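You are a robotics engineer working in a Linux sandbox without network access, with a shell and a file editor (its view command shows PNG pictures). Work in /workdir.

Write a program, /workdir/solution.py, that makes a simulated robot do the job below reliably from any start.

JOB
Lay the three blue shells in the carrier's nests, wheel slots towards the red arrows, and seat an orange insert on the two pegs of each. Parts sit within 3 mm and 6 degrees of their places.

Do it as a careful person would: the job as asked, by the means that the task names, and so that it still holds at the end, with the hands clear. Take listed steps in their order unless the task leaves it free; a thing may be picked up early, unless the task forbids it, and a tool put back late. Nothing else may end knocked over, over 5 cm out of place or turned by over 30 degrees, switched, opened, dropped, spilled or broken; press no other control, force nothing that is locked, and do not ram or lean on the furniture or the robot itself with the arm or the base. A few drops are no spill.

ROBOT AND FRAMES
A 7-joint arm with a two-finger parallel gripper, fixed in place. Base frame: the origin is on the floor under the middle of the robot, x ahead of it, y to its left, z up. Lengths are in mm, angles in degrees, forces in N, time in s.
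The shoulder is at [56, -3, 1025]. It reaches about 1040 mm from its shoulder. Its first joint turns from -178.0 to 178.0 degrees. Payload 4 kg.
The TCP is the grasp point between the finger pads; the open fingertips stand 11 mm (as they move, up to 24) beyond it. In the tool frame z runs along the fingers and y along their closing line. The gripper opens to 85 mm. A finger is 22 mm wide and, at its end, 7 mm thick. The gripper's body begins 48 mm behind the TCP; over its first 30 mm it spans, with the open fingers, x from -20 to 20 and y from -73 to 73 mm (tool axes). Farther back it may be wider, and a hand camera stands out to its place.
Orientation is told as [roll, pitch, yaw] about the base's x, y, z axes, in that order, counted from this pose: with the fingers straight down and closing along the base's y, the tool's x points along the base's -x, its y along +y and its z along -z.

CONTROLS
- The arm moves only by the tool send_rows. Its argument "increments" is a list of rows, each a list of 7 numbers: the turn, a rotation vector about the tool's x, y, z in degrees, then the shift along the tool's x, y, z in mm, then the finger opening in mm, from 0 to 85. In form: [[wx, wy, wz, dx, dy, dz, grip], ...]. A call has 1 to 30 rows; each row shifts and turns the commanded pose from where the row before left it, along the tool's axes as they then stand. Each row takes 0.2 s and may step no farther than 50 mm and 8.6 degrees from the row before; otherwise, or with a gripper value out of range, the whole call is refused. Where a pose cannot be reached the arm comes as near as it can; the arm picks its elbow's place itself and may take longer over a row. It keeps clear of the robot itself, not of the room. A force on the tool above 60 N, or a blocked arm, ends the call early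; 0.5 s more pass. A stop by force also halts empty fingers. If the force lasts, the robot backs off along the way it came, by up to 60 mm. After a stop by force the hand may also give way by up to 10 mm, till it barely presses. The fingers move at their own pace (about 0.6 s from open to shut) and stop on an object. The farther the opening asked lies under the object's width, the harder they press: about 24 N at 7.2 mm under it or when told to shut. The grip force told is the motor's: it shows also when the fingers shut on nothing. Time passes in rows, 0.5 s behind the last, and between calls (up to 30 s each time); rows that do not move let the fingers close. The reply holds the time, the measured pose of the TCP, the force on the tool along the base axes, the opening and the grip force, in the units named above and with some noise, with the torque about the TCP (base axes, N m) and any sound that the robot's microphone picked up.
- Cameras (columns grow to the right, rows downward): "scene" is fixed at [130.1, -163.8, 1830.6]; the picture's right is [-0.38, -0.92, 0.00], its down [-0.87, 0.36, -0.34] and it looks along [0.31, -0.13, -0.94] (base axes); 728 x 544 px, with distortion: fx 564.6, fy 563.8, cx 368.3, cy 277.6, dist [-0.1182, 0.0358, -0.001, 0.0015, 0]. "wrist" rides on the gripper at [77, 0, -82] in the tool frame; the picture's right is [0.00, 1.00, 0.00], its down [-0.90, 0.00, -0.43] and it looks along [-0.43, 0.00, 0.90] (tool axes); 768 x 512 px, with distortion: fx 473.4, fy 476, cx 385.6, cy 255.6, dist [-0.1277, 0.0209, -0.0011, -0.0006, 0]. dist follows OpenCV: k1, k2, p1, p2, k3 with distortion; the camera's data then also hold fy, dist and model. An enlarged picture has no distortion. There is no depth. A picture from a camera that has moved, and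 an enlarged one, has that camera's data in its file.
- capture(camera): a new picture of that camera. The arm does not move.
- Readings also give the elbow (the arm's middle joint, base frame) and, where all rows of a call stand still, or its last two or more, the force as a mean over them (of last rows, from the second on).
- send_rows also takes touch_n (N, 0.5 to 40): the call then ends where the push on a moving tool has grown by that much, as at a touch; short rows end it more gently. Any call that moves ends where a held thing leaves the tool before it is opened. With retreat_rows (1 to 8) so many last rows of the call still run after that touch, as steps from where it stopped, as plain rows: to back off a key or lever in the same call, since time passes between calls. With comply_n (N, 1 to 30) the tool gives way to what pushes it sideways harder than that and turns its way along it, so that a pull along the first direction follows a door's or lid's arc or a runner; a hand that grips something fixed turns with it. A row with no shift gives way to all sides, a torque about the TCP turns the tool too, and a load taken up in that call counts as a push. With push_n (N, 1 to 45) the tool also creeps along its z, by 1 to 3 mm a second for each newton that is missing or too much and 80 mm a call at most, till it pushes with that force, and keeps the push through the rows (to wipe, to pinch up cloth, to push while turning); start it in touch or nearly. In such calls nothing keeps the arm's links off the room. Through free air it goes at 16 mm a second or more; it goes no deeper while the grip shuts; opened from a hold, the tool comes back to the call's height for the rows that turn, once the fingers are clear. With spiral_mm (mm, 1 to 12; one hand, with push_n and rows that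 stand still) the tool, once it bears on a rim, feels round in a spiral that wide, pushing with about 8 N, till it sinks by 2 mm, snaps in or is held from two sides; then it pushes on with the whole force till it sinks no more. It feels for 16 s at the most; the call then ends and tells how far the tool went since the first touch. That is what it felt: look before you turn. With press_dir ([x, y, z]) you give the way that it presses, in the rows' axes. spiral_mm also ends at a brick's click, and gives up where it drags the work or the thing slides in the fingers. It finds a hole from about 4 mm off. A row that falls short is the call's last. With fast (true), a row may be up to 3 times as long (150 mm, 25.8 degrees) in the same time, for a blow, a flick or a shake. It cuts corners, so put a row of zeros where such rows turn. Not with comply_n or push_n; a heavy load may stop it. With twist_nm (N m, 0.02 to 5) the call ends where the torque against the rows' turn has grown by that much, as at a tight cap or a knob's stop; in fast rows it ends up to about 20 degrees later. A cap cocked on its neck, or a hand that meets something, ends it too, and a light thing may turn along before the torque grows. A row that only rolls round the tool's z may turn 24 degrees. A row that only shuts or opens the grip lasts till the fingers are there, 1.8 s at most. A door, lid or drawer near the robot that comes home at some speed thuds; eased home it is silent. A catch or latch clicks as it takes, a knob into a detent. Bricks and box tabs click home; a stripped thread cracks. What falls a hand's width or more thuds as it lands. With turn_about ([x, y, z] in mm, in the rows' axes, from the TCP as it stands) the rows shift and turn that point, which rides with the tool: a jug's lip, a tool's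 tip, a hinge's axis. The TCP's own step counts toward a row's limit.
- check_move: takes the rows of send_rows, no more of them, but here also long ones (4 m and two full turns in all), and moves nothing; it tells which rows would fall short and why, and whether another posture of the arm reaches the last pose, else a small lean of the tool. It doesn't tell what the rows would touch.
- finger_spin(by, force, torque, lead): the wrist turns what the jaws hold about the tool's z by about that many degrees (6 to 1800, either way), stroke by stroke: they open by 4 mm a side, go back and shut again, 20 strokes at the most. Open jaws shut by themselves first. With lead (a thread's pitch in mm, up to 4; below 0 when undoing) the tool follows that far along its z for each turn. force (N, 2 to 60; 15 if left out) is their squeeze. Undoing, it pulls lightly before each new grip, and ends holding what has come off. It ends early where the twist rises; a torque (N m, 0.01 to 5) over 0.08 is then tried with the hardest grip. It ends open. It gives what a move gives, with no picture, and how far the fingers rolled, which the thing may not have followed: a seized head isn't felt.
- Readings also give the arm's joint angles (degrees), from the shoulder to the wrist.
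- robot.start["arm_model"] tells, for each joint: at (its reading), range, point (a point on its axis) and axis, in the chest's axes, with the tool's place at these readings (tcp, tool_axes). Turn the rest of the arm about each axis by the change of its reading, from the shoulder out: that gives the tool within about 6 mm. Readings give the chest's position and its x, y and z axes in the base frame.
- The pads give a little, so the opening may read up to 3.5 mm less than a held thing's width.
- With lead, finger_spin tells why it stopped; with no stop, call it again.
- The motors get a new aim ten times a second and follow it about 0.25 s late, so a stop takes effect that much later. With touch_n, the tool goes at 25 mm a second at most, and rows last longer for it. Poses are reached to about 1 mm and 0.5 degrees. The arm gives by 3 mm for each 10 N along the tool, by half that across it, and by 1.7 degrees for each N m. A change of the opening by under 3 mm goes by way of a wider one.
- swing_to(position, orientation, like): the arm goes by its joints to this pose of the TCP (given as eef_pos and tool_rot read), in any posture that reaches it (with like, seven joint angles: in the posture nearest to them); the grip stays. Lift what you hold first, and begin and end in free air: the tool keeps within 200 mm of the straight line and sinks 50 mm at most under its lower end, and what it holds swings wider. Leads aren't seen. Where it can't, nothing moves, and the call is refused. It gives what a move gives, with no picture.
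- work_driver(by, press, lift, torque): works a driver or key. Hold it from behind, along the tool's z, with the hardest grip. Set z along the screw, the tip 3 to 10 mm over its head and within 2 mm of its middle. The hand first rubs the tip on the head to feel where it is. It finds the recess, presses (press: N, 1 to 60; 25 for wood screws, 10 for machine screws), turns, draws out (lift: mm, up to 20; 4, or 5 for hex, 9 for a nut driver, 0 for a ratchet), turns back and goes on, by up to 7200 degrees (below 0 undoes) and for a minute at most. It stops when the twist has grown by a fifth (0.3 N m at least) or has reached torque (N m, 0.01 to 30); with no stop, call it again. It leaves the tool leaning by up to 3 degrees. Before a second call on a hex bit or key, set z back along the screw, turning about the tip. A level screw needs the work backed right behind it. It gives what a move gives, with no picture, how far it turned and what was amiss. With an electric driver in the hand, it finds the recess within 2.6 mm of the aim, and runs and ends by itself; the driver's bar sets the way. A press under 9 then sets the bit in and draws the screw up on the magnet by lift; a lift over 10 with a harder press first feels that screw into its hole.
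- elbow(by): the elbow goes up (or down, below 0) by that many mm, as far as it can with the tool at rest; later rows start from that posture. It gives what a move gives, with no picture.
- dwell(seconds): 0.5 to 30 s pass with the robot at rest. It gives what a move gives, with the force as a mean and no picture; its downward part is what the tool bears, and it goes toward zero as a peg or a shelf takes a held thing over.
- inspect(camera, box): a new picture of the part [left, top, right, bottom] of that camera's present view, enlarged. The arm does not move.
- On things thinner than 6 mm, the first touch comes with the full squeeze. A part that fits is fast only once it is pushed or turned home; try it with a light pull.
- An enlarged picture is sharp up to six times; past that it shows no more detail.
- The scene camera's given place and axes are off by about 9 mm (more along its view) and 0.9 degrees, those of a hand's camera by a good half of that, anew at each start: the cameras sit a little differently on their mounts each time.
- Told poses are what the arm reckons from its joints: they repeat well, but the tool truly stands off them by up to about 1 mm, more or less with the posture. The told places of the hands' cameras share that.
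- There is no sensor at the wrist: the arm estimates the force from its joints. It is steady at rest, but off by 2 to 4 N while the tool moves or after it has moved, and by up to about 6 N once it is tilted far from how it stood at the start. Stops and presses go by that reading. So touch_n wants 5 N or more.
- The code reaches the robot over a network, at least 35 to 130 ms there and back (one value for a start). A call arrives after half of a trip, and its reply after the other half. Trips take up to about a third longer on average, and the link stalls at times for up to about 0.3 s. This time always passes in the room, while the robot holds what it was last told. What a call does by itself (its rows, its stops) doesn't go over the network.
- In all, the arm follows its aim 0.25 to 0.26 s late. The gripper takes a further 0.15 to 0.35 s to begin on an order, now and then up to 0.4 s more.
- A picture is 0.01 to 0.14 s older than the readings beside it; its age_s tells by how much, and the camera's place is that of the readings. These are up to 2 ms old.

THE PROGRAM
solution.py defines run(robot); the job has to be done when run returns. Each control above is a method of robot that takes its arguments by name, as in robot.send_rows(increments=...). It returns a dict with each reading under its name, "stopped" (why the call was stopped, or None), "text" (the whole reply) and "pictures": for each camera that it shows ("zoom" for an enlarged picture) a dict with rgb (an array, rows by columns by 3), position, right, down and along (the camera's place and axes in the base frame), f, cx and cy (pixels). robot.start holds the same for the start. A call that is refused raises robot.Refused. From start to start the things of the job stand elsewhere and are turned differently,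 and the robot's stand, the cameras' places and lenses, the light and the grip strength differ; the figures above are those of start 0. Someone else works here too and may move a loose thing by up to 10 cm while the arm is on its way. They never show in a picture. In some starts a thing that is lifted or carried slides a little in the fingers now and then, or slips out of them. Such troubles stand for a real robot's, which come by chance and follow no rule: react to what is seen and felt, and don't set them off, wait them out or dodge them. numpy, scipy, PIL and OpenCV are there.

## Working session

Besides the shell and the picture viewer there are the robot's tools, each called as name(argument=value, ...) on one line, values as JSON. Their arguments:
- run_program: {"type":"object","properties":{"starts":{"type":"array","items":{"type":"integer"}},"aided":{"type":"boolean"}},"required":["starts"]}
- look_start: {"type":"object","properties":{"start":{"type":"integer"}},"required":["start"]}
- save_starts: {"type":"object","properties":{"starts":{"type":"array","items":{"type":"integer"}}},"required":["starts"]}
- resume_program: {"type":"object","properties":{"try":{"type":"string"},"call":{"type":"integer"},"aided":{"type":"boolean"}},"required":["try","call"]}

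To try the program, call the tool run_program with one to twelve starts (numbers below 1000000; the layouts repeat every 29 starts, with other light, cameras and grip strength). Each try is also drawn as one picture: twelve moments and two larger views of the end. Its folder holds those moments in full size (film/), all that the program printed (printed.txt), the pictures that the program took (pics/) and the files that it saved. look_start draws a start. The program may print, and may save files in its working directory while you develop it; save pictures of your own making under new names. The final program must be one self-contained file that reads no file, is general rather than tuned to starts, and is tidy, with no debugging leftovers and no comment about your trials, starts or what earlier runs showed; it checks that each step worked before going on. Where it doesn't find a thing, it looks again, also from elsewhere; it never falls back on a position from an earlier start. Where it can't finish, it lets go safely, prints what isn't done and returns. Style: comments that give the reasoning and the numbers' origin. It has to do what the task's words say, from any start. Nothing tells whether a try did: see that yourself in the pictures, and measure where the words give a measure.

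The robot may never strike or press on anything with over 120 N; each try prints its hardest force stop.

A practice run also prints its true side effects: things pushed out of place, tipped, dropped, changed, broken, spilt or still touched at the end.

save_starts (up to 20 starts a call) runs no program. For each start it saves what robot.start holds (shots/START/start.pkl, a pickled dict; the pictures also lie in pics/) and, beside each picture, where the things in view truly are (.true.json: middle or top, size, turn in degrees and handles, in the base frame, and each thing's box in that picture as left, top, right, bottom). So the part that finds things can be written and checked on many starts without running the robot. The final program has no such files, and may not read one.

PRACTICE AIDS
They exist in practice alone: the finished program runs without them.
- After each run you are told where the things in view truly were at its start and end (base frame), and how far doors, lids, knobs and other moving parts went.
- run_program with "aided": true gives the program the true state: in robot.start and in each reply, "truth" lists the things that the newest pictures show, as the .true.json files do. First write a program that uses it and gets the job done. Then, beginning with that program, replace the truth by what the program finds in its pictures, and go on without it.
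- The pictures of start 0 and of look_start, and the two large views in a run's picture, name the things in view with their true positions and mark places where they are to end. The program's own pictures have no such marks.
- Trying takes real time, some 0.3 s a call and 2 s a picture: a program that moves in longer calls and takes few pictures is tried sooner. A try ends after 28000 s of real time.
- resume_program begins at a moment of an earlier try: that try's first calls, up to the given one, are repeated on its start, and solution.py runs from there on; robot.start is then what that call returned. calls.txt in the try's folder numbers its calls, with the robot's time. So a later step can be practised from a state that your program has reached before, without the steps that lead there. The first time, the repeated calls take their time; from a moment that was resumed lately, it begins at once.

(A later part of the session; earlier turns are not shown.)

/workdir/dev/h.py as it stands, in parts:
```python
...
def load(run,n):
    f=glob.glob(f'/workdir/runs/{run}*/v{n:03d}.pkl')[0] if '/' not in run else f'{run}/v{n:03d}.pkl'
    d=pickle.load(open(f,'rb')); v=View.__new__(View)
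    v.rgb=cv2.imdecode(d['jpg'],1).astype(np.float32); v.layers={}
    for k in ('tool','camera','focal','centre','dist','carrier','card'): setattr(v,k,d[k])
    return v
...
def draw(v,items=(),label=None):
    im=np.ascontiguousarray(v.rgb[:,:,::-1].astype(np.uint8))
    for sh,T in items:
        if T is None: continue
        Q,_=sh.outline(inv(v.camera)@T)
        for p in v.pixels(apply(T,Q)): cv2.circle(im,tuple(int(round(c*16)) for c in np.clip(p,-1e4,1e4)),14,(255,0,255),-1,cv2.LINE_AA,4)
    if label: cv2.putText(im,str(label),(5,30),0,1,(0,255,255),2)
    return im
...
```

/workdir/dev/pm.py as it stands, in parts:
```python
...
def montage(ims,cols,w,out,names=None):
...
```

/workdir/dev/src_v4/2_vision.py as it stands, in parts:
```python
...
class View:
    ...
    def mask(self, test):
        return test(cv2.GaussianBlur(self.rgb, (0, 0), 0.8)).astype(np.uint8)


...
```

```bash
cd /workdir; sed -n 1,110p runs/030_start1127/log.txt | cut -c1-220; cat src/5_find.py
```

```text
>> find_carrier 
      move (437.2 23.0 1149.7 y0.0 t0.0,0.0)  -> None (437.0 23.1 1149.7 y0.0 t0.0,0.0) op 85.0 F [0.4, 0.4, 0.7] t 1.2 [-47, 32, -92, 76, 33, 103, 143]
      swing (459.3 24.5 1149.7 y-176.5 t0.0,0.0)  -> None (458.9 25.1 1150.0 y-176.3 t0.2,0.1) op 85.0 F [0.9, -0.4, 0.8] t 9.1 [3, 12, 0, 74, 0, 94, 0]
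      move (499.2 26.9 1109.7 y-176.5 t1.4,-22.0)  -> None (499.2 25.8 1109.6 y-176.8 t0.9,-22.1) op 85.0 F [-1.6, -1.2, 0.4] t 10.7 [3, 2, 0, 97, 1, 59, -1]
    spot_carrier v1 -> (506.6 -131.0 779.2 y-0.1 t0.0,0.0)
      move (487.0 -106.3 1109.7 y179.9 t-4.2,-16.7)  -> None (487.6 -106.3 1109.1 y-179.7 t-3.9,-16.7) op 85.0 F [0.7, -0.9, 1.1] t 12.5 [-7, 5, 8, 92, -1, 66, 16]
      move (476.6 -171.0 949.2 y89.9 t0.0,0.0)  -> None (477.0 -170.6 949.0 y89.6 t-0.2,0.0) op 85.0 F [-0.3, 0.6, 0.6] t 16.6 [-6, 25, 24, 95, -11, 62, -58]
      move (486.6 -131.0 979.2 y179.9 t0.0,0.0)  -> None (487.1 -131.6 979.6 y-179.7 t0.2,-0.1) op 85.0 F [-1.4, -0.6, 0.7] t 20.1 [-16, 22, 3, 92, -1, 66, 19]
      move (476.7 -91.0 949.2 y-90.1 t0.0,0.0)  -> None (476.0 -90.6 949.0 y-90.3 t-0.1,-0.1) op 85.0 F [0.3, -0.5, 0.6] t 23.6 [-25, 23, -18, 98, 8, 60, 95]
    cal [-4.77, 2.28, 5.39, 0.18, -0.36, -0.23, -2.11, 6.27, -8.23, 0.12] [1.0, 1.0, 1.0, 0.96, 0.56]
    locate [v2] [CARD] (599.5 -124.7 758.9 y0.0 t0.0,0.0) -> [(599.5 -98.9 758.9 y0.1 t0.0,0.0) 0.65]
>> shell_round 
      move (-16.4 23.0 338.8 y-180.0 t-3.8,-15.9) 40  -> None (-16.2 22.2 339.0 y-179.9 t-3.5,-15.7) op 85.0 F [-1.1, -0.8, 0.0] t 28.0 [-17, 6, -4, 91, 0, 67, 14]
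    spot_shells v7 (95.0 25.7 -12.0 y0.1 t0.0,0.0)  -> [(2.8 111.8 -12.0 y-0.0 t0.0,0.0) (2.6 -110.2 -12.0 y-0.0 t0.0,0.0) (35.7 -2.2 -12.0 y90.0 t0.0,0.0) (-30.3 15.9 -12.0 y90.0 t0.0,0.0) (-30.3 -56.1 -12.0 y90.0 t0.0,
    fit_shell v8 (-30.3 15.9 -12.0 y90.0 t0.0,0.0) -> None
    fit_shell v9 (35.7 -2.2 -12.0 y90.0 t0.0,0.0) -> None
    fit_shell v10 (-30.3 -56.1 -12.0 y90.0 t0.0,0.0) -> None
    fit_shell v11 (35.8 57.8 -12.0 y90.0 t0.0,0.0) -> None
    fit_shell v12 (38.7 -62.2 -12.0 y90.0 t0.0,0.0) -> None
    fit_shell v13 (-45.2 75.9 -12.0 y90.0 t0.0,0.0) -> None
    fit_shell v14 (2.6 -110.2 -12.0 y-0.0 t0.0,0.0) -> None
    fit_shell v15 (2.8 111.8 -12.0 y-0.0 t0.0,0.0) -> None
      move (-127.5 -180.1 338.8 y-180.0 t-28.0,-29.1) 40  -> None (-128.5 -179.4 339.8 y-179.8 t-28.2,-29.1) op 85.0 F [-1.0, -1.0, 0.9] t 33.7 [-28, -9, 13, 116, 6, 32, 38]
    spot_shells v16 (95.0 25.7 -12.0 y0.1 t0.0,0.0)  -> [(-86.9 -344.5 -12.0 y20.0 t0.0,0.0) (75.1 -290.6 -12.0 y10.0 t0.0,0.0) (-24.1 -542.5 -12.0 y70.0 t0.0,0.0) (227.8 -722.7 -12.0 y140.0 t0.0,0.0) (-35.7 -86.5 -12.0 
    fit_shell v17 (-35.7 -86.5 -12.0 y80.0 t0.0,0.0) -> None
    fit_shell v18 (30.3 -89.6 -12.0 y100.0 t0.0,0.0) -> None
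    fit_shell v19 (75.1 -290.6 -12.0 y10.0 t0.0,0.0) -> (72.1 -286.8 -8.6 y-170.6 t-0.1,-0.3)
>> lay_shell  (72.1 -286.8 -8.6 y-170.6 t-0.1,-0.3) 100.00
      grip 85.00  -> 85.00 (-128.1 -179.2 339.7 y-179.9 t-28.2,-29.0) op 85.0 F [-0.8, -1.2, 0.6] t 36.1 [-28, -9, 13, 116, 6, 32, 38]
      move (65.9 -287.7 76.0 y9.4 t-0.1,-0.3) 40  -> None (66.3 -288.5 75.6 y9.3 t0.1,-0.3) op 85.0 F [0.1, -0.5, -0.4] t 43.9 [-26, 60, 36, 50, -32, 77, -116]
      move (65.9 -287.7 47.4 y9.4 t-0.1,-0.3) 15  -> None (66.4 -287.7 48.0 y9.3 t-0.4,-0.3) op 85.0 F [0.0, -1.2, 0.5] t 45.1 [-26, 62, 36, 53, -33, 73, -116]
    locate [v20] [SHELL] (72.1 -286.8 -8.6 y-170.6 t-0.1,-0.3) -> [(72.8 -287.7 -10.8 y-170.9 t-0.1,-0.0) 0.96]
>> take  (66.9 -288.6 20.2 y9.1 t-0.1,-0.0) 14 [75.60 82.60]
      move (66.9 -288.6 34.2 y9.1 t-0.1,-0.0) 10 {'within': 1} -> None (66.5 -288.8 34.2 y9.3 t0.1,-0.3) op 85.0 F [-0.8, -0.3, 0.9] t 46.5 [-26, 63, 35, 53, -33, 72, -116]
      feel (66.9 -288.6 20.2 y9.1 t-0.1,-0.0) 2.50  -> 0.68 (67.2 -288.1 19.9 y8.8 t-0.3,0.3) op 85.0 F [-0.6, -0.2, 1.0] t 48.5 [-26, 64, 36, 53, -33, 71, -116]
      grip 0  -> 79.40 (67.1 -288.2 20.3 y9.3 t-0.3,0.2) op 79.4 F [-0.2, -0.1, 1.5] t 50.1 [-26, 64, 35, 53, -33, 71, -116]
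      move (67.1 -288.2 76.0 y9.3 t-0.3,0.2) 15  -> None (67.2 -288.8 76.5 y9.3 t-0.4,0.2) op 79.4 F [0.8, -0.1, 0.1] t 51.7 [-26, 60, 36, 50, -31, 77, -117]
      move (6.0 100.0 76.0 y180.0 t0.0,0.0) 25  -> None (5.8 100.0 76.1 y179.8 t0.3,-0.1) op 79.4 F [0.3, -0.5, 1.6] t 58.5 [-7, 33, -5, 102, 4, 45, 0]
    locate [v21] [SHELL] (-0.2 100.2 45.0 y-0.2 t0.3,-0.1) -> [(-0.6 99.9 44.6 y0.0 t-0.2,0.3) 0.90]
      move (6.3 100.0 43.5 y179.7 t0.5,-0.4) 10 {'within': 1} -> None (6.4 100.3 42.9 y179.8 t0.3,-0.4) op 79.4 F [-0.7, -1.1, 0.6] t 60.3 [-7, 36, -5, 104, 4, 40, 0]
      feel (6.3 100.0 27.5 y179.7 t0.5,-0.4) 2  -> 4.84 (6.8 99.5 32.3 y179.8 t0.3,-0.4) op 79.4 F [-0.3, -0.7, 0.1] t 62.7 [-7, 38, -5, 104, 4, 38, 0]
      grip 85.00  -> 85.00 (6.8 99.5 32.3 y179.8 t0.3,-0.4) op 85.0 F [-0.2, -0.9, -0.3] t 63.9 [-7, 38, -5, 104, 4, 38, 0]
>> check  100.00
      move (6.8 99.5 76.0 y179.8 t0.3,-0.4) 15  -> None (7.1 99.8 76.9 y179.8 t0.3,-0.5) op 85.0 F [-0.6, 0.8, 0.1] t 65.2 [-7, 33, -5, 102, 4, 45, 0]
      move (-25.0 100.0 76.0 y180.0 t0.0,0.0) 40  -> None (-25.6 99.8 75.4 y-179.8 t-0.1,-0.1) op 85.0 F [-0.3, -0.2, -0.3] t 66.2 [-7, 30, -5, 108, 4, 42, 0]
    locate [v22] [SHELL] (0.0 100.0 0.0 y-0.0 t0.0,0.0) -> [(0.3 99.5 1.1 y-0.0 t-0.1,0.3) 0.90]
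    locate [v23] [INSERT] (0.3 99.5 3.1 y-0.0 t-0.1,0.3) -> [(0.3 99.5 3.1 y-0.0 t-0.1,0.3) 0.00]
>> shell_round 
      move (-16.4 23.0 338.8 y-180.0 t-3.8,-15.9) 40  -> None (-15.8 21.8 338.9 y179.6 t-3.7,-15.5) op 85.0 F [-0.5, -0.6, 0.9] t 68.8 [-17, 6, -3, 90, 0, 68, 13]
    spot_shells v25 (95.0 25.7 -12.0 y0.1 t0.0,0.0)  -> [(1.8 -107.9 -12.0 y-0.0 t0.0,0.0) (1.9 27.1 -12.0 y-0.0 t0.0,0.0) (-31.2 -35.9 -12.0 y90.0 t0.0,0.0) (34.8 -57.0 -12.0 y90.0 t0.0,0.0)]
    fit_shell v26 (1.9 27.1 -12.0 y-0.0 t0.0,0.0) -> None
    fit_shell v27 (-31.2 -35.9 -12.0 y90.0 t0.0,0.0) -> None
    fit_shell v28 (34.8 -57.0 -12.0 y90.0 t0.0,0.0) -> None
    fit_shell v29 (1.8 -107.9 -12.0 y-0.0 t0.0,0.0) -> None
      move (-127.5 -180.1 338.8 y-180.0 t-28.0,-29.1) 40  -> None (-126.8 -179.6 338.0 y-179.7 t-28.0,-29.2) op 85.0 F [-0.8, -0.9, 2.1] t 72.7 [-28, -9, 14, 116, 6, 32, 39]
    spot_shells v30 (95.0 25.7 -12.0 y0.1 t0.0,0.0)  -> [(-87.4 -345.9 -12.0 y20.0 t0.0,0.0) (-21.6 -544.0 -12.0 y60.0 t0.0,0.0) (230.3 -721.2 -12.0 y150.0 t0.0,0.0) (-36.2 -85.0 -12.0 y80.0 t0.0,0.0) (29.8 -88.0 -12.0 y
    fit_shell v31 (29.8 -88.0 -12.0 y100.0 t0.0,0.0) -> None
    fit_shell v32 (-9.2 -139.0 -12.0 y160.0 t0.0,0.0) -> None
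    fit_shell v33 (-87.4 -345.9 -12.0 y20.0 t0.0,0.0) -> (-87.0 -341.5 -8.5 y-158.1 t0.1,0.1)
>> fetch_shell  (-87.0 -341.5 -8.5 y-158.1 t0.1,0.1) v30 0
    free_spot  v30 [417.8, -466.3, 1024.7] -> [501.8, -362.3, 758.9]
      grip 85.00  -> 85.00 (-126.6 -179.6 338.1 y-179.8 t-28.1,-29.2) op 85.0 F [-0.7, -1.2, 2.0] t 75.0 [-28, -9, 13, 116, 6, 32, 38]
      move (-116.1 -285.0 81.1 y-158.1 t-20.3,-8.1) 40  -> None (-115.5 -285.3 81.5 y-158.3 t-20.1,-8.1) op 85.0 F [-0.7, -1.1, 1.1] t 77.2 [-37, 32, 14, 110, 0, 19, 70]
    locate [v34] [SHELL] (-87.0 -341.5 -8.5 y-158.1 t0.1,0.1) -> [(-87.7 -342.4 -10.9 y-158.4 t0.1,0.2) 0.86]
      grip 20  -> 20.30 (-115.5 -285.3 81.7 y-158.3 t-20.2,-8.3) op 20.3 F [-0.8, -1.0, 1.1] t 78.7 [-37, 32, 14, 110, 0, 19, 70]
>> take  (-109.5 -303.2 32.4 y-158.4 t-20.3,-7.9) 15 [0.80 7]
      move (-111.5 -298.0 46.4 y-158.4 t-20.3,-7.9) 10 {'within': 1} -> None (-111.9 -297.8 46.3 y-158.2 t-20.5,-8.0) op 20.3 F [0.1, -0.8, 1.2] t 80.3 [-38, 37, 13, 109, -1, 14, 70]
      feel (-109.5 -303.2 32.4 y-158.4 t-20.3,-7.9) 2.50  -> 0.70 (-109.3 -303.9 32.4 y-158.2 t-20.5,-8.0) op 20.3 F [-0.4, -2.0, 1.0] t 82.5 [-39, 39, 13, 109, -1, 13, 70]
      grip 0  -> 3.10 (-109.4 -303.9 32.5 y-158.2 t-20.0,-8.0) op 3.1 F [-1.0, -0.9, 0.9] t 83.7 [-40, 39, 12, 108, -1, 13, 70]
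>> put_down   (-24.9 -198.3 31.1 y-158.4 t-20.5,-8.1) 16
      move (-109.4 -303.9 76.0 y-158.2 t-20.0,-8.0) 15  -> None (-108.8 -303.3 76.8 y-158.2 t-20.0,-8.0) op 3.1 F [-0.9, -0.5, 0.2] t 85.0 [-39, 34, 13, 106, 0, 20, 70]
      move (-24.9 -198.3 76.0 y-158.4 t-20.5,-8.1) 25  -> None (-25.1 -197.9 75.1 y-158.8 t-20.9,-7.8) op 3.1 F [-0.1, -0.7, 0.3] t 87.0 [-14, 35, 23, 107, 1, 22, 51]
      move (-24.9 -198.3 56.1 y-158.4 t-20.5,-8.1) 15  -> None (-24.9 -198.5 55.5 y-158.4 t-20.2,-8.3) op 3.1 F [0.1, -0.2, 0.7] t 88.2 [-15, 37, 22, 108, 1, 19, 52]
      feel (-24.9 -198.3 28.1 y-158.4 t-20.5,-8.1) 2.50  -> 3.84 (-24.4 -198.2 32.0 y-158.3 t-20.2,-7.8) op 3.1 F [0.9, -1.2, 1.1] t 91.2 [-16, 40, 21, 108, 0, 16, 51]
      grip 16  -> 16.10 (-24.3 -198.2 32.0 y-158.3 t-20.2,-7.8) op 16.1 F [1.1, -1.2, 1.0] t 92.6 [-16, 40, 21, 108, 0, 16, 51]
      move (-29.6 -184.5 69.1 y-158.3 t-20.2,-7.8) 10  -> None (-29.5 -184.7 69.7 y-158.3 t-20.2,-7.9) op 16.1 F [0.0, -1.3, 0.5] t 94.4 [-13, 34, 23, 109, 2, 21, 50]
>> shell_round 
      move (-29.5 -184.7 76.0 y-158.3 t-20.2,-7.9) 15  -> None (-29.8 -184.5 75.9 y-158.3 t-20.2,-7.8) op 16.1 F [-0.4, -1.4, 0.4] t 95.4 [-13, 34, 23, 109, 2, 22, 50]
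      move (-16.4 23.0 338.8 y-180.0 t-3.8,-15.9) 40  -> None (-15.9 23.9 338.4 y180.0 t-3.9,-16.0) op 16.1 F [0.4, -1.2, 0.3] t 98.0 [6, 5, 22, 92, -3, 67, 16]
    spot_shells v36 (95.0 25.7 -12.0 y0.1 t0.0,0.0)  -> [(1.7 -110.6 -12.0 y-0.0 t0.0,0.0) (1.9 24.4 -12.0 y-0.0 t0.0,0.0) (-31.2 -35.5 -12.0 y90.0 t0.0,0.0) (34.8 -59.6 -12.0 y90.0 t0.0,0.0)]
    fit_shell v37 (1.9 24.4 -12.0 y-0.0 t0.0,0.0) -> None
    fit_shell v38 (-31.2 -35.5 -12.0 y90.0 t0.0,0.0) -> None
    fit_shell v39 (34.8 -59.6 -12.0 y90.0 t0.0,0.0) -> None
    fit_shell v40 (1.7 -110.6 -12.0 y-0.0 t0.0,0.0) -> None
      move (-127.5 -180.1 338.8 y-180.0 t-28.0,-29.1) 40  -> None (-128.2 -180.6 338.7 y179.9 t-28.0,-28.9) op 16.1 F [0.6, -0.7, 2.4] t 102.0 [-2, -11, 34, 117, 18, 34, 27]
      swing (-127.5 -180.1 338.8 y-180.0 t-28.0,-29.1)  -> None (-127.9 -180.5 338.7 y179.9 t-28.1,-28.8) op 16.1 F [0.1, -1.0, 2.1] t 102.8 [-2, -11, 34, 117, 18, 34, 27]
    spot_shells v41 (95.0 25.7 -12.0 y0.1 t0.0,0.0)  -> [(-0.9 -238.4 -12.0 y20.0 t0.0,0.0) (-22.1 -544.4 -12.0 y60.0 t0.0,0.0) (226.7 -721.6 -12.0 y140.0 t0.0,0.0) (-33.8 -85.4 -12.0 y90.0 t0.0,0.0) (29.2 -88.4 -12.0 y1
    fit_shell v42 (-0.9 -238.4 -12.0 y20.0 t0.0,0.0) -> (-3.2 -237.9 -8.2 y-159.1 t0.0,-0.2)
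>> fetch_shell  (-3.2 -237.9 -8.2 y-159.1 t0.0,-0.2) v41 0
    free_spot  v41 [501.5, -362.6, 1024.7] -> [533.5, -490.6, 758.9]
      grip 85.00  -> 85.00 (-127.9 -180.4 338.7 y179.9 t-28.1,-28.8) op 85.0 F [0.4, -0.9, 2.3] t 105.5 [-2, -11, 34, 117, 18, 34, 27]
      move (-86.0 -223.6 76.0 y64.8 t-10.6,-22.9) 40  -> None (-86.4 -223.3 76.8 y64.9 t-10.7,-22.7) op 85.0 F [-0.3, -0.8, 0.7] t 111.3 [-24, 33, 37, 119, -75, 32, 3]
    locate [v43] [SHELL] (-3.2 -237.9 -8.2 y-159.1 t0.0,-0.2) -> [(-3.2 -238.2 -10.4 y-159.2 t-0.1,-0.1) 0.95]
      grip 20  -> 19.90 (-86.5 -223.3 76.7 y64.9 t-10.7,-22.7) op 19.9 F [-0.3, -0.8, 1.0] t 113.1 [-24, 33, 37, 119, -75, 32, 3]
>> take  (-66.5 -232.8 26.3 y64.8 t-10.8,-22.7) 15 [0.80 7]
      move (-72.3 -230.0 39.9 y64.8 t-10.8,-22.7) 10 {'within': 1} -> None (-72.4 -230.5 40.5 y64.9 t-10.7,-22.7) op 19.9 F [-1.0, -1.2, 0.9] t 116.0 [-26, 38, 33, 117, -84, 30, 11]
      feel (-66.5 -232.8 26.3 y64.8 t-10.8,-22.7) 2.50  -> 1.46 (-66.0 -231.4 26.1 y64.9 t-10.7,-22.7) op 19.9 F [-0.6, -0.5, 0.7] t 118.2 [-27, 41, 32, 117, -87, 30, 13]
      grip 0  -> 2.40 (-65.7 -231.4 26.8 y64.8 t-10.6,-22.9) op 2.4 F [-0.7, -0.7, 1.6] t 119.4 [-27, 41, 32, 117, -87, 30, 13]
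>> put_down   (-34.6 -360.5 24.8 y64.8 t-10.7,-22.6) 16
      move (-65.7 -231.4 76.0 y64.8 t-10.6,-22.9) 15  -> None (-65.4 -231.7 76.2 y64.9 t-10.7,-22.7) op 2.4 F [-0.4, -1.2, -0.5] t 121.0 [-23, 35, 37, 115, -72, 32, -2]
      move (-34.6 -360.5 76.0 y64.8 t-10.7,-22.6) 25  -> None (-33.4 -360.8 77.2 y64.9 t-10.6,-22.6) op 2.4 F [-1.5, -1.8, -0.4] t 123.9 [-33, 47, 39, 90, -64, 46, -12]
      move (-34.6 -360.5 49.8 y64.8 t-10.7,-22.6) 15  -> None (-35.0 -359.9 49.8 y64.4 t-10.8,-22.5) op 2.4 F [-0.2, -2.0, 1.2] t 125.1 [-33, 49, 38, 92, -68, 44, -9]
      feel (-34.6 -360.5 21.8 y64.8 t-10.7,-22.6) 2.50  -> 4.57 (-35.1 -360.3 26.4 y65.0 t-10.4,-23.3) op 2.4 F [-0.1, -0.2, 1.8] t 128.3 [-35, 51, 36, 92, -72, 42, -4]
      grip 16  -> 16.10 (-35.1 -360.3 26.4 y65.0 t-10.4,-23.3) op 16.1 F [0.9, -0.6, 0.4] t 129.5 [-35, 51, 36, 92, -72, 42, -4]
      move (-50.8 -353.3 62.5 y65.0 t-10.4,-23.3) 10  -> None (-50.1 -353.3 62.0 y65.0 t-10.4,-23.3) op 16.1 F [-0.4, -2.0, 0.9] t 131.3 [-35, 47, 38, 94, -68, 44, -6]
>> shell_round 
      move (-50.1 -353.3 76.0 y65.0 t-10.4,-23.3) 15  -> None (-50.7 -353.1 76.5 y65.0 t-10.4,-23.3) op 16.1 F [-0.9, -1.4, 0.3] t 132.3 [-34, 45, 39, 94, -66, 45, -8]
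      move (-16.4 23.0 338.8 y-180.0 t-3.8,-15.9) 40  -> None (-15.4 23.7 338.4 y-179.9 t-3.9,-15.8) op 16.1 F [0.5, -1.4, -0.3] t 136.7 [15, 6, 32, 92, -4, 67, 18]
    spot_shells v45 (95.0 25.7 -12.0 y0.1 t0.0,0.0)  -> [(1.1 -110.8 -12.0 y-0.0 t0.0,0.0) (1.2 27.2 -12.0 y-0.0 t0.0,0.0) (-31.8 -35.8 -12.0 y90.0 t0.0,0.0) (34.1 -59.9 -12.0 y100.0 t0.0,0.0)]
    fit_shell v46 (1.2 27.2 -12.0 y-0.0 t0.0,0.0) -> None
# ------------------------------------------------------------------------------------ finding things

# The hand camera's told place on the tool. It truly sits some mm off, which is measured first.
TOLD_MOUNT = pose(np.array([[0, 1, 0], [-0.9028, 0, -0.43], [-0.43, 0, 0.9028]]).T, [77, 0, -82])
HALF_TURN = flat(0, 0, 0, 180)
FOUND = 0.55        # share of an outline on edges: about 0.9 on the thing itself, under 0.4 elsewhere


def square(centre, half, step):
    """A level grid of points around the centre."""
    x, y = np.meshgrid(*2 * [np.arange(-half, half + step, step)])
    return centre + np.dstack([x, y, 0 * x])


def ring_seen(view, nests):
    """The share of these nests' walls that is darker than the plate inside and outside them."""
    probes = np.array([np.vstack([apply(nest, ring(corners, z)) for nest in nests]) for corners, z in
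                       (((NEST_TOP + NEST_FLOOR) / 2, 3), (0.7 * NEST_FLOOR, 0), (1.2 * NEST_OUTSIDE, 0))])
    wall, floor, plate = -view.sample(view.layer(dark), probes)
    return np.mean(wall < 0.7 * np.minimum(floor, plate))


def spot_carrier(view):
    """The carrier's rough pose, or None. Any two red marks are tried as its outer arrows; their
    spacing gives its height, and the right pair puts dark rings where the nests should be."""
    _, _, stats, centres = cv2.connectedComponentsWithStats(view.mask(is_arrow))
    marks = centres[1:][(stats[1:, cv2.CC_STAT_AREA] > 20) & (stats[1:, cv2.CC_STAT_AREA] < 1000)]
    if len(marks) < 2:
        return None
    eye, best, best_score = view.camera[:3, 3], None, 0.75
    for right, left in permutations(view.on_level(marks, eye[2] - 1) - eye, 2):
        drop = (NESTS[2] - NESTS[0]) / norm(left - right)
        if not 150 < drop < 700:        # printed carriers are smaller, and so seem much farther off
            continue
        T = flat(*(eye + drop * (left + right) / 2), bearing(left - right) - 90) @ flat(*-ARROW)
        score = ring_seen(view, [T @ flat(0, y, 0) for y in NESTS])
        if score > best_score:
            best, best_score = T, score
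    return best


def calibrate(views, carrier):
    """The camera's true mount and the carrier's pose, from views of the carrier from several sides.
    The fingers, which are in every picture, tie the camera to the very place where they grip."""
    fingers = copy(views[0])
    fingers.layers = {FINGERS.tone: np.min([view.layer(FINGERS.tone) for view in views], 0)}

    def seen_by(tool, thing):
        return lambda x: inv(tool @ TOLD_MOUNT @ nudge(x[:6])) @ thing(x)

    sightings = [(view, RINGS, seen_by(view.tool, lambda x: carrier @ flat(*x[6:]))) for view in views]
    sightings.append((fingers, FINGERS, seen_by(np.eye(4), lambda x: np.eye(4))))
    x, hits = solve(sightings, [5, 5, 5, 0.6, 0.6, 0.6, 15, 15, 15, 2], narrowing(16, 0.7))
    if min(hits[:-1]) < FOUND or hits[-1] < 0.4:    # a third of the fingers' outline is no real edge
        raise Trouble("the carrier and the fingers do not fit the pictures")
    return TOLD_MOUNT @ nudge(x[:6]), carrier @ flat(*x[6:])


def on_bench(view, mask, card):
    """What of a mask lies within the mat's outline, and not on the card, which has parts printed on it."""
    mat = cv2.findNonZero(cv2.morphologyEx(view.mask(is_mat), cv2.MORPH_OPEN, np.ones((7, 7))))
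    if mat is None:
        return 0 * mask
    corners = apply(card, CARD.corners)
    border = np.vstack([np.linspace(a, b, 12) for a, b in zip(corners, np.roll(corners, -1, 0))])
    bench = cv2.fillPoly(0 * mask, [cv2.convexHull(mat)], 1)
    return mask * cv2.fillPoly(bench, [view.pixels(border).round().astype(np.int32)], 0)


def spot_shells(view, card, known):
    """Rough poses of the shells in view other than the known ones, either way round: the places
    where, seen from above, blue fills a shell's rim and stops outside it."""
    step, bench = 3, card[2, 3]
    mask = cv2.morphologyEx(on_bench(view, view.mask(is_shell), card), cv2.MORPH_CLOSE, np.ones((7, 7)))
    for shell in known:
        cv2.fillPoly(mask, [cv2.convexHull(view.pixels(apply(shell, SHELL.corners)).astype(np.int32))], 0)
    grid = square(view.on_level([view.centre], bench + 20)[0], 480, step)
    plan = view.sample(mask, grid)
    yaws, scores = np.arange(0, 180, 10), []
    for yaw in yaws:
        depth = depth_in(apply(flat(0, 0, 0, yaw), SHELL_RIM[::-1])[:, :2],
                         square(0, 81, step)[..., :2].reshape(-1, 2)).reshape(55, 55)
        inside, around = depth > 0, (depth < -6) & (depth > -16)
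        scores.append(cv2.filter2D(plan, -1, inside / inside.sum() - 0.6 * around / around.sum()))
    best, shells = np.max(scores, 0), []
    while best.max() > 0.45:
        peak = np.unravel_index(best.argmax(), best.shape)
        shells.append(flat(*grid[peak][:2], bench, yaws[np.argmax(scores, 0)[peak]]))
        best[norm(grid - grid[peak], axis=2) < 60] = 0
    return shells


def fit_shell(view, guess):
    """A blue shell's pose from a rough one that may be the wrong way round, or None."""
    fits = []
    for start in (guess, guess @ HALF_TURN):
        shell = start
        for doubt, reach in (([10, 10, 0.3, 0.2, 0.2, 10], 14), ([10, 10, 10, 2, 2, 5], 10),
                             ([10, 10, 10, 5, 5, 5], 5)):
            shell, rim = locate([view], [SHELL], shell, doubt, reach)
        _, openings = locate([view], [OPENINGS], shell, [0.3, 0.3, 0, 0, 0, 0], 1.5)
        fits.append((rim + openings / 2, rim, shell))
    _, rim, shell = max(fits, key=lambda fit: fit[0])
    walls = view.sample(view.mask(is_shell), apply(shell, [SHELL_RIM * 0.8, SHELL_RIM * 0.9]))
    return shell if rim > FOUND and walls.mean() > 0.5 else None       # white shells lie about too


def orange_mask(view, z):
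    """Where an insert at about height z may be. Inserts read orange 0.12 (in glare) to 0.35, and
    their wooden board 0 to 0.08 with the light, so the limit follows what is round them."""
    size = int(1.5 * INSERT_WIDTH * view.focal[0] / (view.camera[2, 3] - z))
    around = cv2.morphologyEx(view.layer(orange), cv2.MORPH_OPEN, np.ones((size, size)))
    mask = (view.layer(orange) > np.maximum(around + 0.07, 0.1)) & (view.layer(blue) < -0.08)
    return cv2.morphologyEx(mask.astype(np.uint8), cv2.MORPH_CLOSE, np.ones((3, 3)))


def orange_patches(view, card, z):
    """The places at height z, and the radii, of patches on the bench that may be one to three inserts."""
    patches = []
    for contour in cv2.findContours(on_bench(view, orange_mask(view, z), card),
                                    cv2.RETR_EXTERNAL, cv2.CHAIN_APPROX_NONE)[0]:
        centre, sides, _ = cv2.minAreaRect(view.on_level(contour[:, 0], z)[:, :2].astype(np.float32))
        if 0.5 * INSERT_LENGTH < max(sides) < 3 * INSERT_LENGTH and min(sides) > 5:
            patches.append((np.array([*centre, z]), max(*sides, INSERT_LENGTH) / 2))
    return patches


def face_down(insert):
    return tilt(insert) > 180 - STANDING


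def face_up(insert):
    """The pose of an insert that fills the same outline and is not face down."""
    return insert @ OVER if face_down(insert) else insert


def spot_insert(view, place, radius):
    """Rough poses of an insert within the radius of a place, best first, one for each way it may
    lean: the heading and spot at which its silhouette covers the most orange and the least else."""
    step, sight = 0.8, place - view.camera[:3, 3]
    grid = square(place, radius + INSERT_LENGTH / 2, step)
    allowed = np.uint8(norm(grid - place, axis=2) < radius)
    plan = 2 * view.sample(orange_mask(view, place[2]), grid) - 1
    solids = np.cumsum([len(solid) for _, solid in INSERT.parts])[:-1]

    def best_spot(axes):
        corners = INSERT.corners @ axes.T
        corners = (corners - sight * corners[:, 2:] / sight[2])[:, :2] / step + 45
        silhouette = np.zeros((91, 91), np.float32)
        for solid in np.split(np.int32(corners.round()), solids):
            cv2.fillConvexPoly(silhouette, cv2.convexHull(solid), 1)
        _, score, _, (column, row) = cv2.minMaxLoc(cv2.filter2D(plan, -1, silhouette), allowed)
        return score, pose(axes, grid[row, column])

    # It may lie flat, lean any way on something, or stand on either of its long edges.
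    leans = [(0, 0), *circle(0, 0, 24, 8), *circle(0, 0, 50, 8), (72, 0), (-72, 0), (90, 0), (-90, 0)]
    spots = [max((best_spot(spin(yaw * UP) @ spin([*lean, 0])) for yaw in range(0, 360, 8)),
                 key=lambda spot: spot[0]) for lean in leans]
    return [T for _, T in sorted(spots, key=lambda spot: -spot[0])]


def fit_insert(views, place, radius):
    """The pose of an insert near this place, or None. It is fitted to the last view, since the
    arm's poses differ by more than that fit is exact; earlier views settle which way it leans.
    Its top is domed, so one that lies face down fits a fifth more of the outline that way up."""
    def fitted(guess):
        insert, _ = locate(views[-1:], [INSERT], guess, [3, 3, 10, 10, 10, 5], 3)
        insert, hits = locate(views[-1:], [INSERT], insert, [3, 3, 3, 10, 10, 5], 1)
        others = sum(locate([view], [INSERT], insert, [3, 3, 3, 0, 0, 0], 2)[1] for view in views[:-1])
        return hits + others / 2, hits, insert

    guesses = spot_insert(views[-1], place, radius)[:4]
    fits = [fitted(guess @ face) for guess in guesses for face in (np.eye(4), OVER)]
    _, hits, insert = max(fits, key=lambda fit: fit[0])
    return insert if hits > 0.45 else None      # one that lies on another shows but half its outline
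```

```bash
cd /workdir; cat dev/h.py; cat build.sh; ls dev; ls runs/030_start1127 | head -20; cat src/1_geometry.py
```

```text
import sys; sys.path.insert(0,'/workdir/dev')
import lib,pickle,time,glob,os,re; from lib import *; from pm import montage
np.set_printoptions(suppress=True,precision=2,linewidth=200)
def load(run,n):
    f=glob.glob(f'/workdir/runs/{run}*/v{n:03d}.pkl')[0] if '/' not in run else f'{run}/v{n:03d}.pkl'
    d=pickle.load(open(f,'rb')); v=View.__new__(View)
    v.rgb=cv2.imdecode(d['jpg'],1).astype(np.float32); v.layers={}
    for k in ('tool','camera','focal','centre','dist','carrier','card'): setattr(v,k,d[k])
    return v
def P(x,y,z,yaw,a=0,b=0): return pose(spin([a,b,0])@spin(yaw*UP),[x,y,z])
def show(T,C=np.eye(4)):
    if T is None: return None
    T=inv(C)@T; y,l=yaw_and_lean(T[:3,:3]); return '(%.2f %.2f %.2f y%.1f t%.1f,%.1f)'%(*T[:3,3],y,l[0],l[1])
def draw(v,items=(),label=None):
    im=np.ascontiguousarray(v.rgb[:,:,::-1].astype(np.uint8))
    for sh,T in items:
        if T is None: continue
        Q,_=sh.outline(inv(v.camera)@T)
        for p in v.pixels(apply(T,Q)): cv2.circle(im,tuple(int(round(c*16)) for c in np.clip(p,-1e4,1e4)),14,(255,0,255),-1,cv2.LINE_AA,4)
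    if label: cv2.putText(im,str(label),(5,30),0,1,(0,255,255),2)
    return im
if __name__=='__main__':
    run=sys.argv[1]; ns=list(map(int,sys.argv[2:]))
    montage([draw(load(run,n),label=n) for n in ns],min(3,len(ns)),500 if len(ns)>2 else 700,'/tmp/a.png')
#!/bin/sh
cd /workdir; cat src/[1-6]*.py > dev/lib.py
if [ "$1" = final ]; then cp dev/lib.py solution.py; else cat dev/lib.py dev/debug.py $1 > solution.py; fi
python3 -m py_compile solution.py
arm1.py
ba0.py
ba1.pkl
ba1.py
base.py
chk.py
debug.py
ed.py
exp.py
fing.py
fitgeo.py
geo.pkl
geo.py
h.py
lg.sh
lib.py
mkres.py
models.py
mont.py
o1.py
o2.py
o3.py
pm.py
src_v1
src_v2
src_v3
src_v4
survey.py
t1.py
t10.py
t11.py
t12.py
t13.py
t2.py
t3.py
t4.py
t5.py
t6.py
t7.py
t8.py
t9.py
vis.py
x0.npy
x_flip.py
x_res.py
x_stand.py
calls.txt
film
film.png
log.txt
pics
printed.txt
solution.py
v001.pkl
v002.pkl
v003.pkl
v004.pkl
v005.pkl
v006.pkl
v007.pkl
v008.pkl
v009.pkl
v010.pkl
v011.pkl
v012.pkl
v013.pkl
"""Lay three shells in the carrier's nests and seat an insert on the pegs of each.

Everything is found with the hand camera, by fitting the outlines of the parts to its pictures.
Each round of work looks at how things stand, does the next step and checks it, so a part that
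was moved, slid in the fingers or fell is simply found again.

Lengths are in mm, angles in degrees, forces in N. A pose is a 4 x 4 matrix, in the base frame
unless it is said otherwise.
"""
from copy import copy
from itertools import permutations

import cv2
import numpy as np
from numpy.linalg import inv, norm
from scipy.spatial.transform import Rotation


class Trouble(Exception):
    """A step did not go as planned, and has to be begun again from a new look."""


# ------------------------------------------------------------------------------------ poses

DOWN = np.diag([-1.0, 1.0, -1.0])       # the tool's axes at roll = pitch = yaw = 0
UP = np.array([0.0, 0.0, 1.0])


def pose(axes, place):
    T = np.eye(4)
    T[:3, :3], T[:3, 3] = axes, place
    return T


def spin(rotation_vector):
    return Rotation.from_rotvec(rotation_vector, degrees=True).as_matrix()


def nudge(x):
    """The pose made of a shift x[:3] and a rotation vector x[3:6]."""
    return pose(spin(x[3:6]), x[:3])


def flat(x, y, z, yaw=0.0):
    return pose(spin(yaw * UP), [x, y, z])


def hand(place, yaw, lean=(0, 0, 0)):
    """A tool pose: fingers down, turned by yaw, then tipped by the rotation vector lean."""
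    return pose(spin(lean) @ spin(yaw * UP) @ DOWN, place)


def apply(T, points):
    return np.asarray(points, float) @ T[:3, :3].T + T[:3, 3]


def at_height(T, z):
    return pose(T[:3, :3], [T[0, 3], T[1, 3], z])


def raised(T, by):
    return at_height(T, T[2, 3] + by)


def wrap(angle):
    return (angle + 180) % 360 - 180


def bearing(v):
    return np.degrees(np.arctan2(v[1], v[0]))


def tip_to(direction):
    """The rotation vector that takes the vertical to this direction by the shortest way."""
    axis = np.cross(UP, direction)
    return axis / max(norm(axis), 1e-9) * np.degrees(np.arctan2(norm(axis), direction[2]))


def yaw_and_lean(axes):
    lean = tip_to(axes[:, 2])
    return bearing((spin(lean).T @ axes)[:, 0]), lean


def tilt(T):
    return norm(tip_to(T[:3, 2]))


def yaw_of(T):
    return yaw_and_lean(T[:3, :3])[0]


def levelled(T):
    return flat(*T[:3, 3], yaw_of(T))


def gap(A, B):
    """How far two poses are apart: (distance, angle)."""
    D = inv(A) @ B
    return norm(D[:3, 3]), np.degrees(Rotation.from_matrix(D[:3, :3]).magnitude())


def near(A, B, distance, angle):
    apart = gap(A, B)
    return apart[0] <= distance and apart[1] <= angle
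```

```bash
cd /workdir; cat src/2_vision.py; cd dev; cat > t14.py <<'E'
from h import *
v=load('030_start1127',30); v2=load('030_start1127',25)
ims=[]
for w in (v,v2):
    im=draw(w); m=w.mask(is_shell); ims+= [im, np.dstack([m*255]*3)]
montage(ims,2,700,'/tmp/a.png')
E
python3 t14.py
```

```text
# ------------------------------------------------------------------------------------ pictures

def excess(rgb, a, b):
    """How much channel a exceeds channel b, as a ratio, so that shadows hardly change it.
    The 30 grey levels below the line keep the grain of dark places from counting as colour."""
    return (rgb[..., a] - rgb[..., b]) / (rgb[..., a] + rgb[..., b] + 30)


def dark(rgb):
    return -rgb.mean(-1) / 255


def shell_tone(rgb):
    """A difference, not a ratio: with a ratio the blurred edge of a light shell spreads outward."""
    return rgb @ np.float32([-0.5, -0.5, 1]) / 255


def blue(rgb):
    return excess(rgb, 2, 1)


def orange(rgb):
    return excess(rgb, 0, 1)


def warm(rgb):
    return excess(rgb, 0, 2)


# Each limit lies about half way between the thing's own colour and its nearest neighbour's.
def is_shell(rgb):
    """Shells read blue 0.05 to 0.11 and warm under -0.1; white under blue light reads up to 0.03
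    and -0.05. In glare a shell's blue and green are both cut off, and only its red still tells."""
    tinted = (blue(rgb) > 0.02) & (blue(rgb) < 0.2) & (warm(rgb) < -0.075)
    return tinted | (rgb[..., 2] > 248) & (warm(rgb) < -0.05)


def is_arrow(rgb):
    """Arrows read orange about 0.45 and, unlike inserts, hold as much blue as green."""
    return (orange(rgb) > 0.25) & (blue(rgb) > -0.15)


def is_mat(rgb):
    """Only the bench's mat has more green than both red and blue."""
    return (orange(rgb) < -0.06) & (blue(rgb) < -0.015)


class View:
    """A picture of the hand camera, with the poses of the tool and of the camera."""

    def __init__(self, picture, tool, mount):
        self.rgb = picture["rgb"].astype(np.float32)
        self.tool, self.camera = tool, tool @ mount
        self.focal = np.array([picture["f"], picture.get("fy", picture["f"])])
        self.centre = np.array([picture["cx"], picture["cy"]])
        self.dist = np.array(picture.get("dist", np.zeros(5)), float)
        self.layers = {}

    def project(self, points):
        """Pixels of points given in the camera's frame."""
        x, y = (points[:, :2] / np.maximum(points[:, 2:], 1.0)).T
        k1, k2, p1, p2, k3 = self.dist
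        r = np.minimum(x * x + y * y, 2.0)      # the lens model only holds within the picture
        scale = 1 + r * (k1 + r * (k2 + r * k3))
        return np.c_[x * scale + 2 * p1 * x * y + p2 * (r + 2 * x * x),
                     y * scale + p1 * (r + 2 * y * y) + 2 * p2 * x * y] * self.focal + self.centre

    def pixels(self, points):
        return self.project(apply(inv(self.camera), points))

    def rays(self, pixels):
        """Lines of sight through these pixels, as directions in the base frame."""
        ideal = cv2.undistortPoints(((np.array(pixels, float) - self.centre) / self.focal)[:, None],
                                    np.eye(3), self.dist)[:, 0]
        return np.c_[ideal, np.ones(len(ideal))] @ self.camera[:3, :3].T

    def on_level(self, pixels, z):
        rays, eye = self.rays(pixels), self.camera[:3, 3]
        return eye + rays * (z - eye[2]) / np.minimum(rays[:, 2:], -1e-3)

    def sample(self, image, points):
        """The values of an image at a grid (rows x columns x 3) of points; zero outside it."""
        pixels = self.pixels(points.reshape(-1, 3)).reshape(*points.shape[:2], 2)
        return cv2.remap(image.astype(np.float32), pixels.astype(np.float32), None, cv2.INTER_LINEAR)

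    def layer(self, tone):
        if tone not in self.layers:
            self.layers[tone] = cv2.GaussianBlur(tone(self.rgb), (0, 0), 0.8)
        return self.layers[tone]

    def mask(self, test):
        return test(cv2.GaussianBlur(self.rgb, (0, 0), 0.8)).astype(np.uint8)


def depth_in(hull, points):
    """How far points lie inside a convex polygon; below zero outside it."""
    edges = np.roll(hull, -1, 0) - hull
    inward = np.c_[-edges[:, 1], edges[:, 0]] / (norm(edges, axis=1)[:, None] + 1e-12)
    return (points @ inward.T - np.sum(hull * inward, 1)).min(1)


class Shape:
    """A thing as convex solids, less holes. A hole is one or more rings that one looks through.
    The tone is at least `least` on the thing, and falls by `sharp` or more over two pixels of its
    edge. Step is the spacing of outline points, and spread is by how many pixels blur may seem to
    fatten or thin the thing."""

    def __init__(self, tone, step, solids, holes=(), least=-np.inf, sharp=-np.inf, spread=1e-3):
        self.tone, self.step, self.least, self.sharp, self.spread = tone, step, least, sharp, spread
        self.parts = [(-1, solid) for solid in solids]
        self.parts += [(k, ring) for k, hole in enumerate(holes) for ring in hole]
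        self.corners = np.vstack([corners for _, corners in self.parts])

    def outline(self, T):
        """Points of the silhouette at pose T in the camera's frame, and the edges they lie on."""
        hulls, points, edges, owner = [], [], [], []
        for k, (hole, corners) in enumerate(self.parts):
            seen = apply(T, corners)
            seen = seen[:, :2] / seen[:, 2:]
            order = cv2.convexHull(seen.astype(np.float32), returnPoints=False).ravel()
            hulls.append(seen[order])
            loop = corners[order if hole < 0 else order[::-1]]
            sides = np.roll(loop, -1, 0) - loop
            counts = np.maximum(1, np.round(norm(sides, axis=1) / self.step)).astype(int)
            side = np.repeat(np.arange(len(loop)), counts)
            along = np.concatenate([(np.arange(n) + 0.5) / n for n in counts])
            points.append(loop[side] + sides[side] * along[:, None])
            edges.append(sides[side])
            owner.append(np.full(len(side), k))
        points, edges, owner = np.vstack(points), np.vstack(edges), np.concatenate(owner)
        seen = apply(T, points)
        group = np.array([hole for hole, _ in self.parts])[owner]
        keep = np.ones(len(points), bool)
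        for k, (hole, _) in enumerate(self.parts):
            others = (group == hole) & (owner != k)
            depth = depth_in(hulls[k], seen[others, :2] / seen[others, 2:]) * seen[others, 2]
            keep[others] &= depth < -0.2 if hole < 0 else depth > 0.05
        return points[keep], edges[keep]


def match(view, shape, T, reach):
    """Look across the outline, up to reach mm each way, for the steepest fall of the shape's tone.
    Gives the outline's points, the pixels found, the normals in the picture and weights."""
    points, edges = shape.outline(T)
    pixels = view.project(apply(T, points))
    inside = np.all((pixels > 3) & (pixels < np.array(view.rgb.shape[1::-1]) - 4), axis=1)
    if inside.sum() < 10:
        return None
    points, edges, pixels = points[inside], edges[inside], pixels[inside]
    along = view.project(apply(T, points + 0.01 * edges)) - pixels
    along /= norm(along, axis=1)[:, None] + 1e-12
    normals = np.c_[along[:, 1], -along[:, 0]]
    span = int(np.clip(np.ceil(reach * view.focal[0] / np.median(apply(T, points)[:, 2])), 3, 60))
    steps = np.arange(-span - 1, span + 2)
    lines = pixels[:, None] + steps[None, :, None] * normals[:, None]
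    profile = sum(cv2.remap(view.layer(shape.tone), (lines + k * along[:, None]).astype(np.float32),
                            None, cv2.INTER_LINEAR, borderMode=cv2.BORDER_REPLICATE)
                  for k in (-1, 0, 1)) / 3
    fall = profile[:, :-2] - profile[:, 2:]
    best = np.argmax(fall * np.exp(-0.5 * (steps[1:-1] / span) ** 2), 1)    # near edges first
    peak = np.clip(best, 1, 2 * span - 1)
    a, b, c = (fall[np.arange(len(peak)), peak + k] for k in (-1, 0, 1))
    offset = peak - span + np.clip(0.5 * (a - c) / np.minimum(a - 2 * b + c, -1e-6), -1, 1)
    weights = np.clip(b / (abs(np.percentile(b, 70)) + 1e-6), 0, 1) ** 2 * (best == peak)
    weights *= (profile[np.arange(len(peak)), peak - 1] > shape.least) & (b > shape.sharp)
    return points, pixels + offset[:, None] * normals, normals, weights


def solve(sightings, doubt, reaches):
    """Gauss-Newton fit of unknowns x, each zero within its doubt, with one round for each reach.
    A sighting is (view, shape, place), where place(x) is the shape's pose in the camera's frame.
    Gives x and, for each sighting, the share of the outline that lies on an edge in the picture."""
    doubt = np.array(doubt, float)
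    x, free = np.zeros(len(doubt)), np.flatnonzero(doubt)
    for reach in reaches:
        normal, gradient, hits = np.diag(doubt[free] ** -2), x[free] / doubt[free] ** 2, []
        for view, shape, place in sightings:
            found = match(view, shape, place(x), reach)
            if found is None:
                hits.append(0.0)
                continue
            points, pixels, normals, weights = found
            misses = np.array([np.sum((view.project(apply(place(x + d), points)) - pixels) * normals, 1)
                               for d in [0, *1e-3 * np.eye(len(x))[free]]])
            miss, slopes = misses[0], (misses[1:] - misses[0]) / 1e-3
            per_mm = view.focal[0] / np.median(apply(place(x), points)[:, 2])
            # What all edges miss by alike is the blur's doing, as far as the shape allows for that.
            miss -= weights @ miss / (weights.sum() + shape.spread ** -2)
            hits.append(np.mean((abs(miss) < max(1.0, 0.3 * per_mm)) & (weights > 0.1)))
            # Edges far off belong to something else, a finger or a glint, and count for little.
            weights = weights / (1 + (miss / max(0.5, reach * per_mm / 3)) ** 2) ** 2
            slopes -= (slopes @ weights)[:, None] / (weights.sum() + shape.spread ** -2)
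            normal += (slopes * weights) @ slopes.T
            gradient = gradient + slopes @ (weights * miss)
        x[free] -= np.linalg.solve(normal, gradient)
    return x, hits


def narrowing(first, last):
    """Reaches that shrink by a quarter each round, and three more rounds to settle."""
    return [*np.geomspace(first, last, int(np.log(first / last) / np.log(4 / 3)) + 1), last, last, last]


def locate(views, shapes, guess, doubt, reach):
    """The pose near the guess that fits these views best, and the share of the outline found.
    The doubt is that of shifts along and turns about the thing's own axes."""
    sightings = [(view, shape, lambda x, T=inv(view.camera) @ guess: T @ nudge(x))
                 for view in views for shape in shapes]
    x, hits = solve(sightings, doubt, narrowing(reach, shapes[0].step / 2))
    return guess @ nudge(x), float(np.mean(hits))
```

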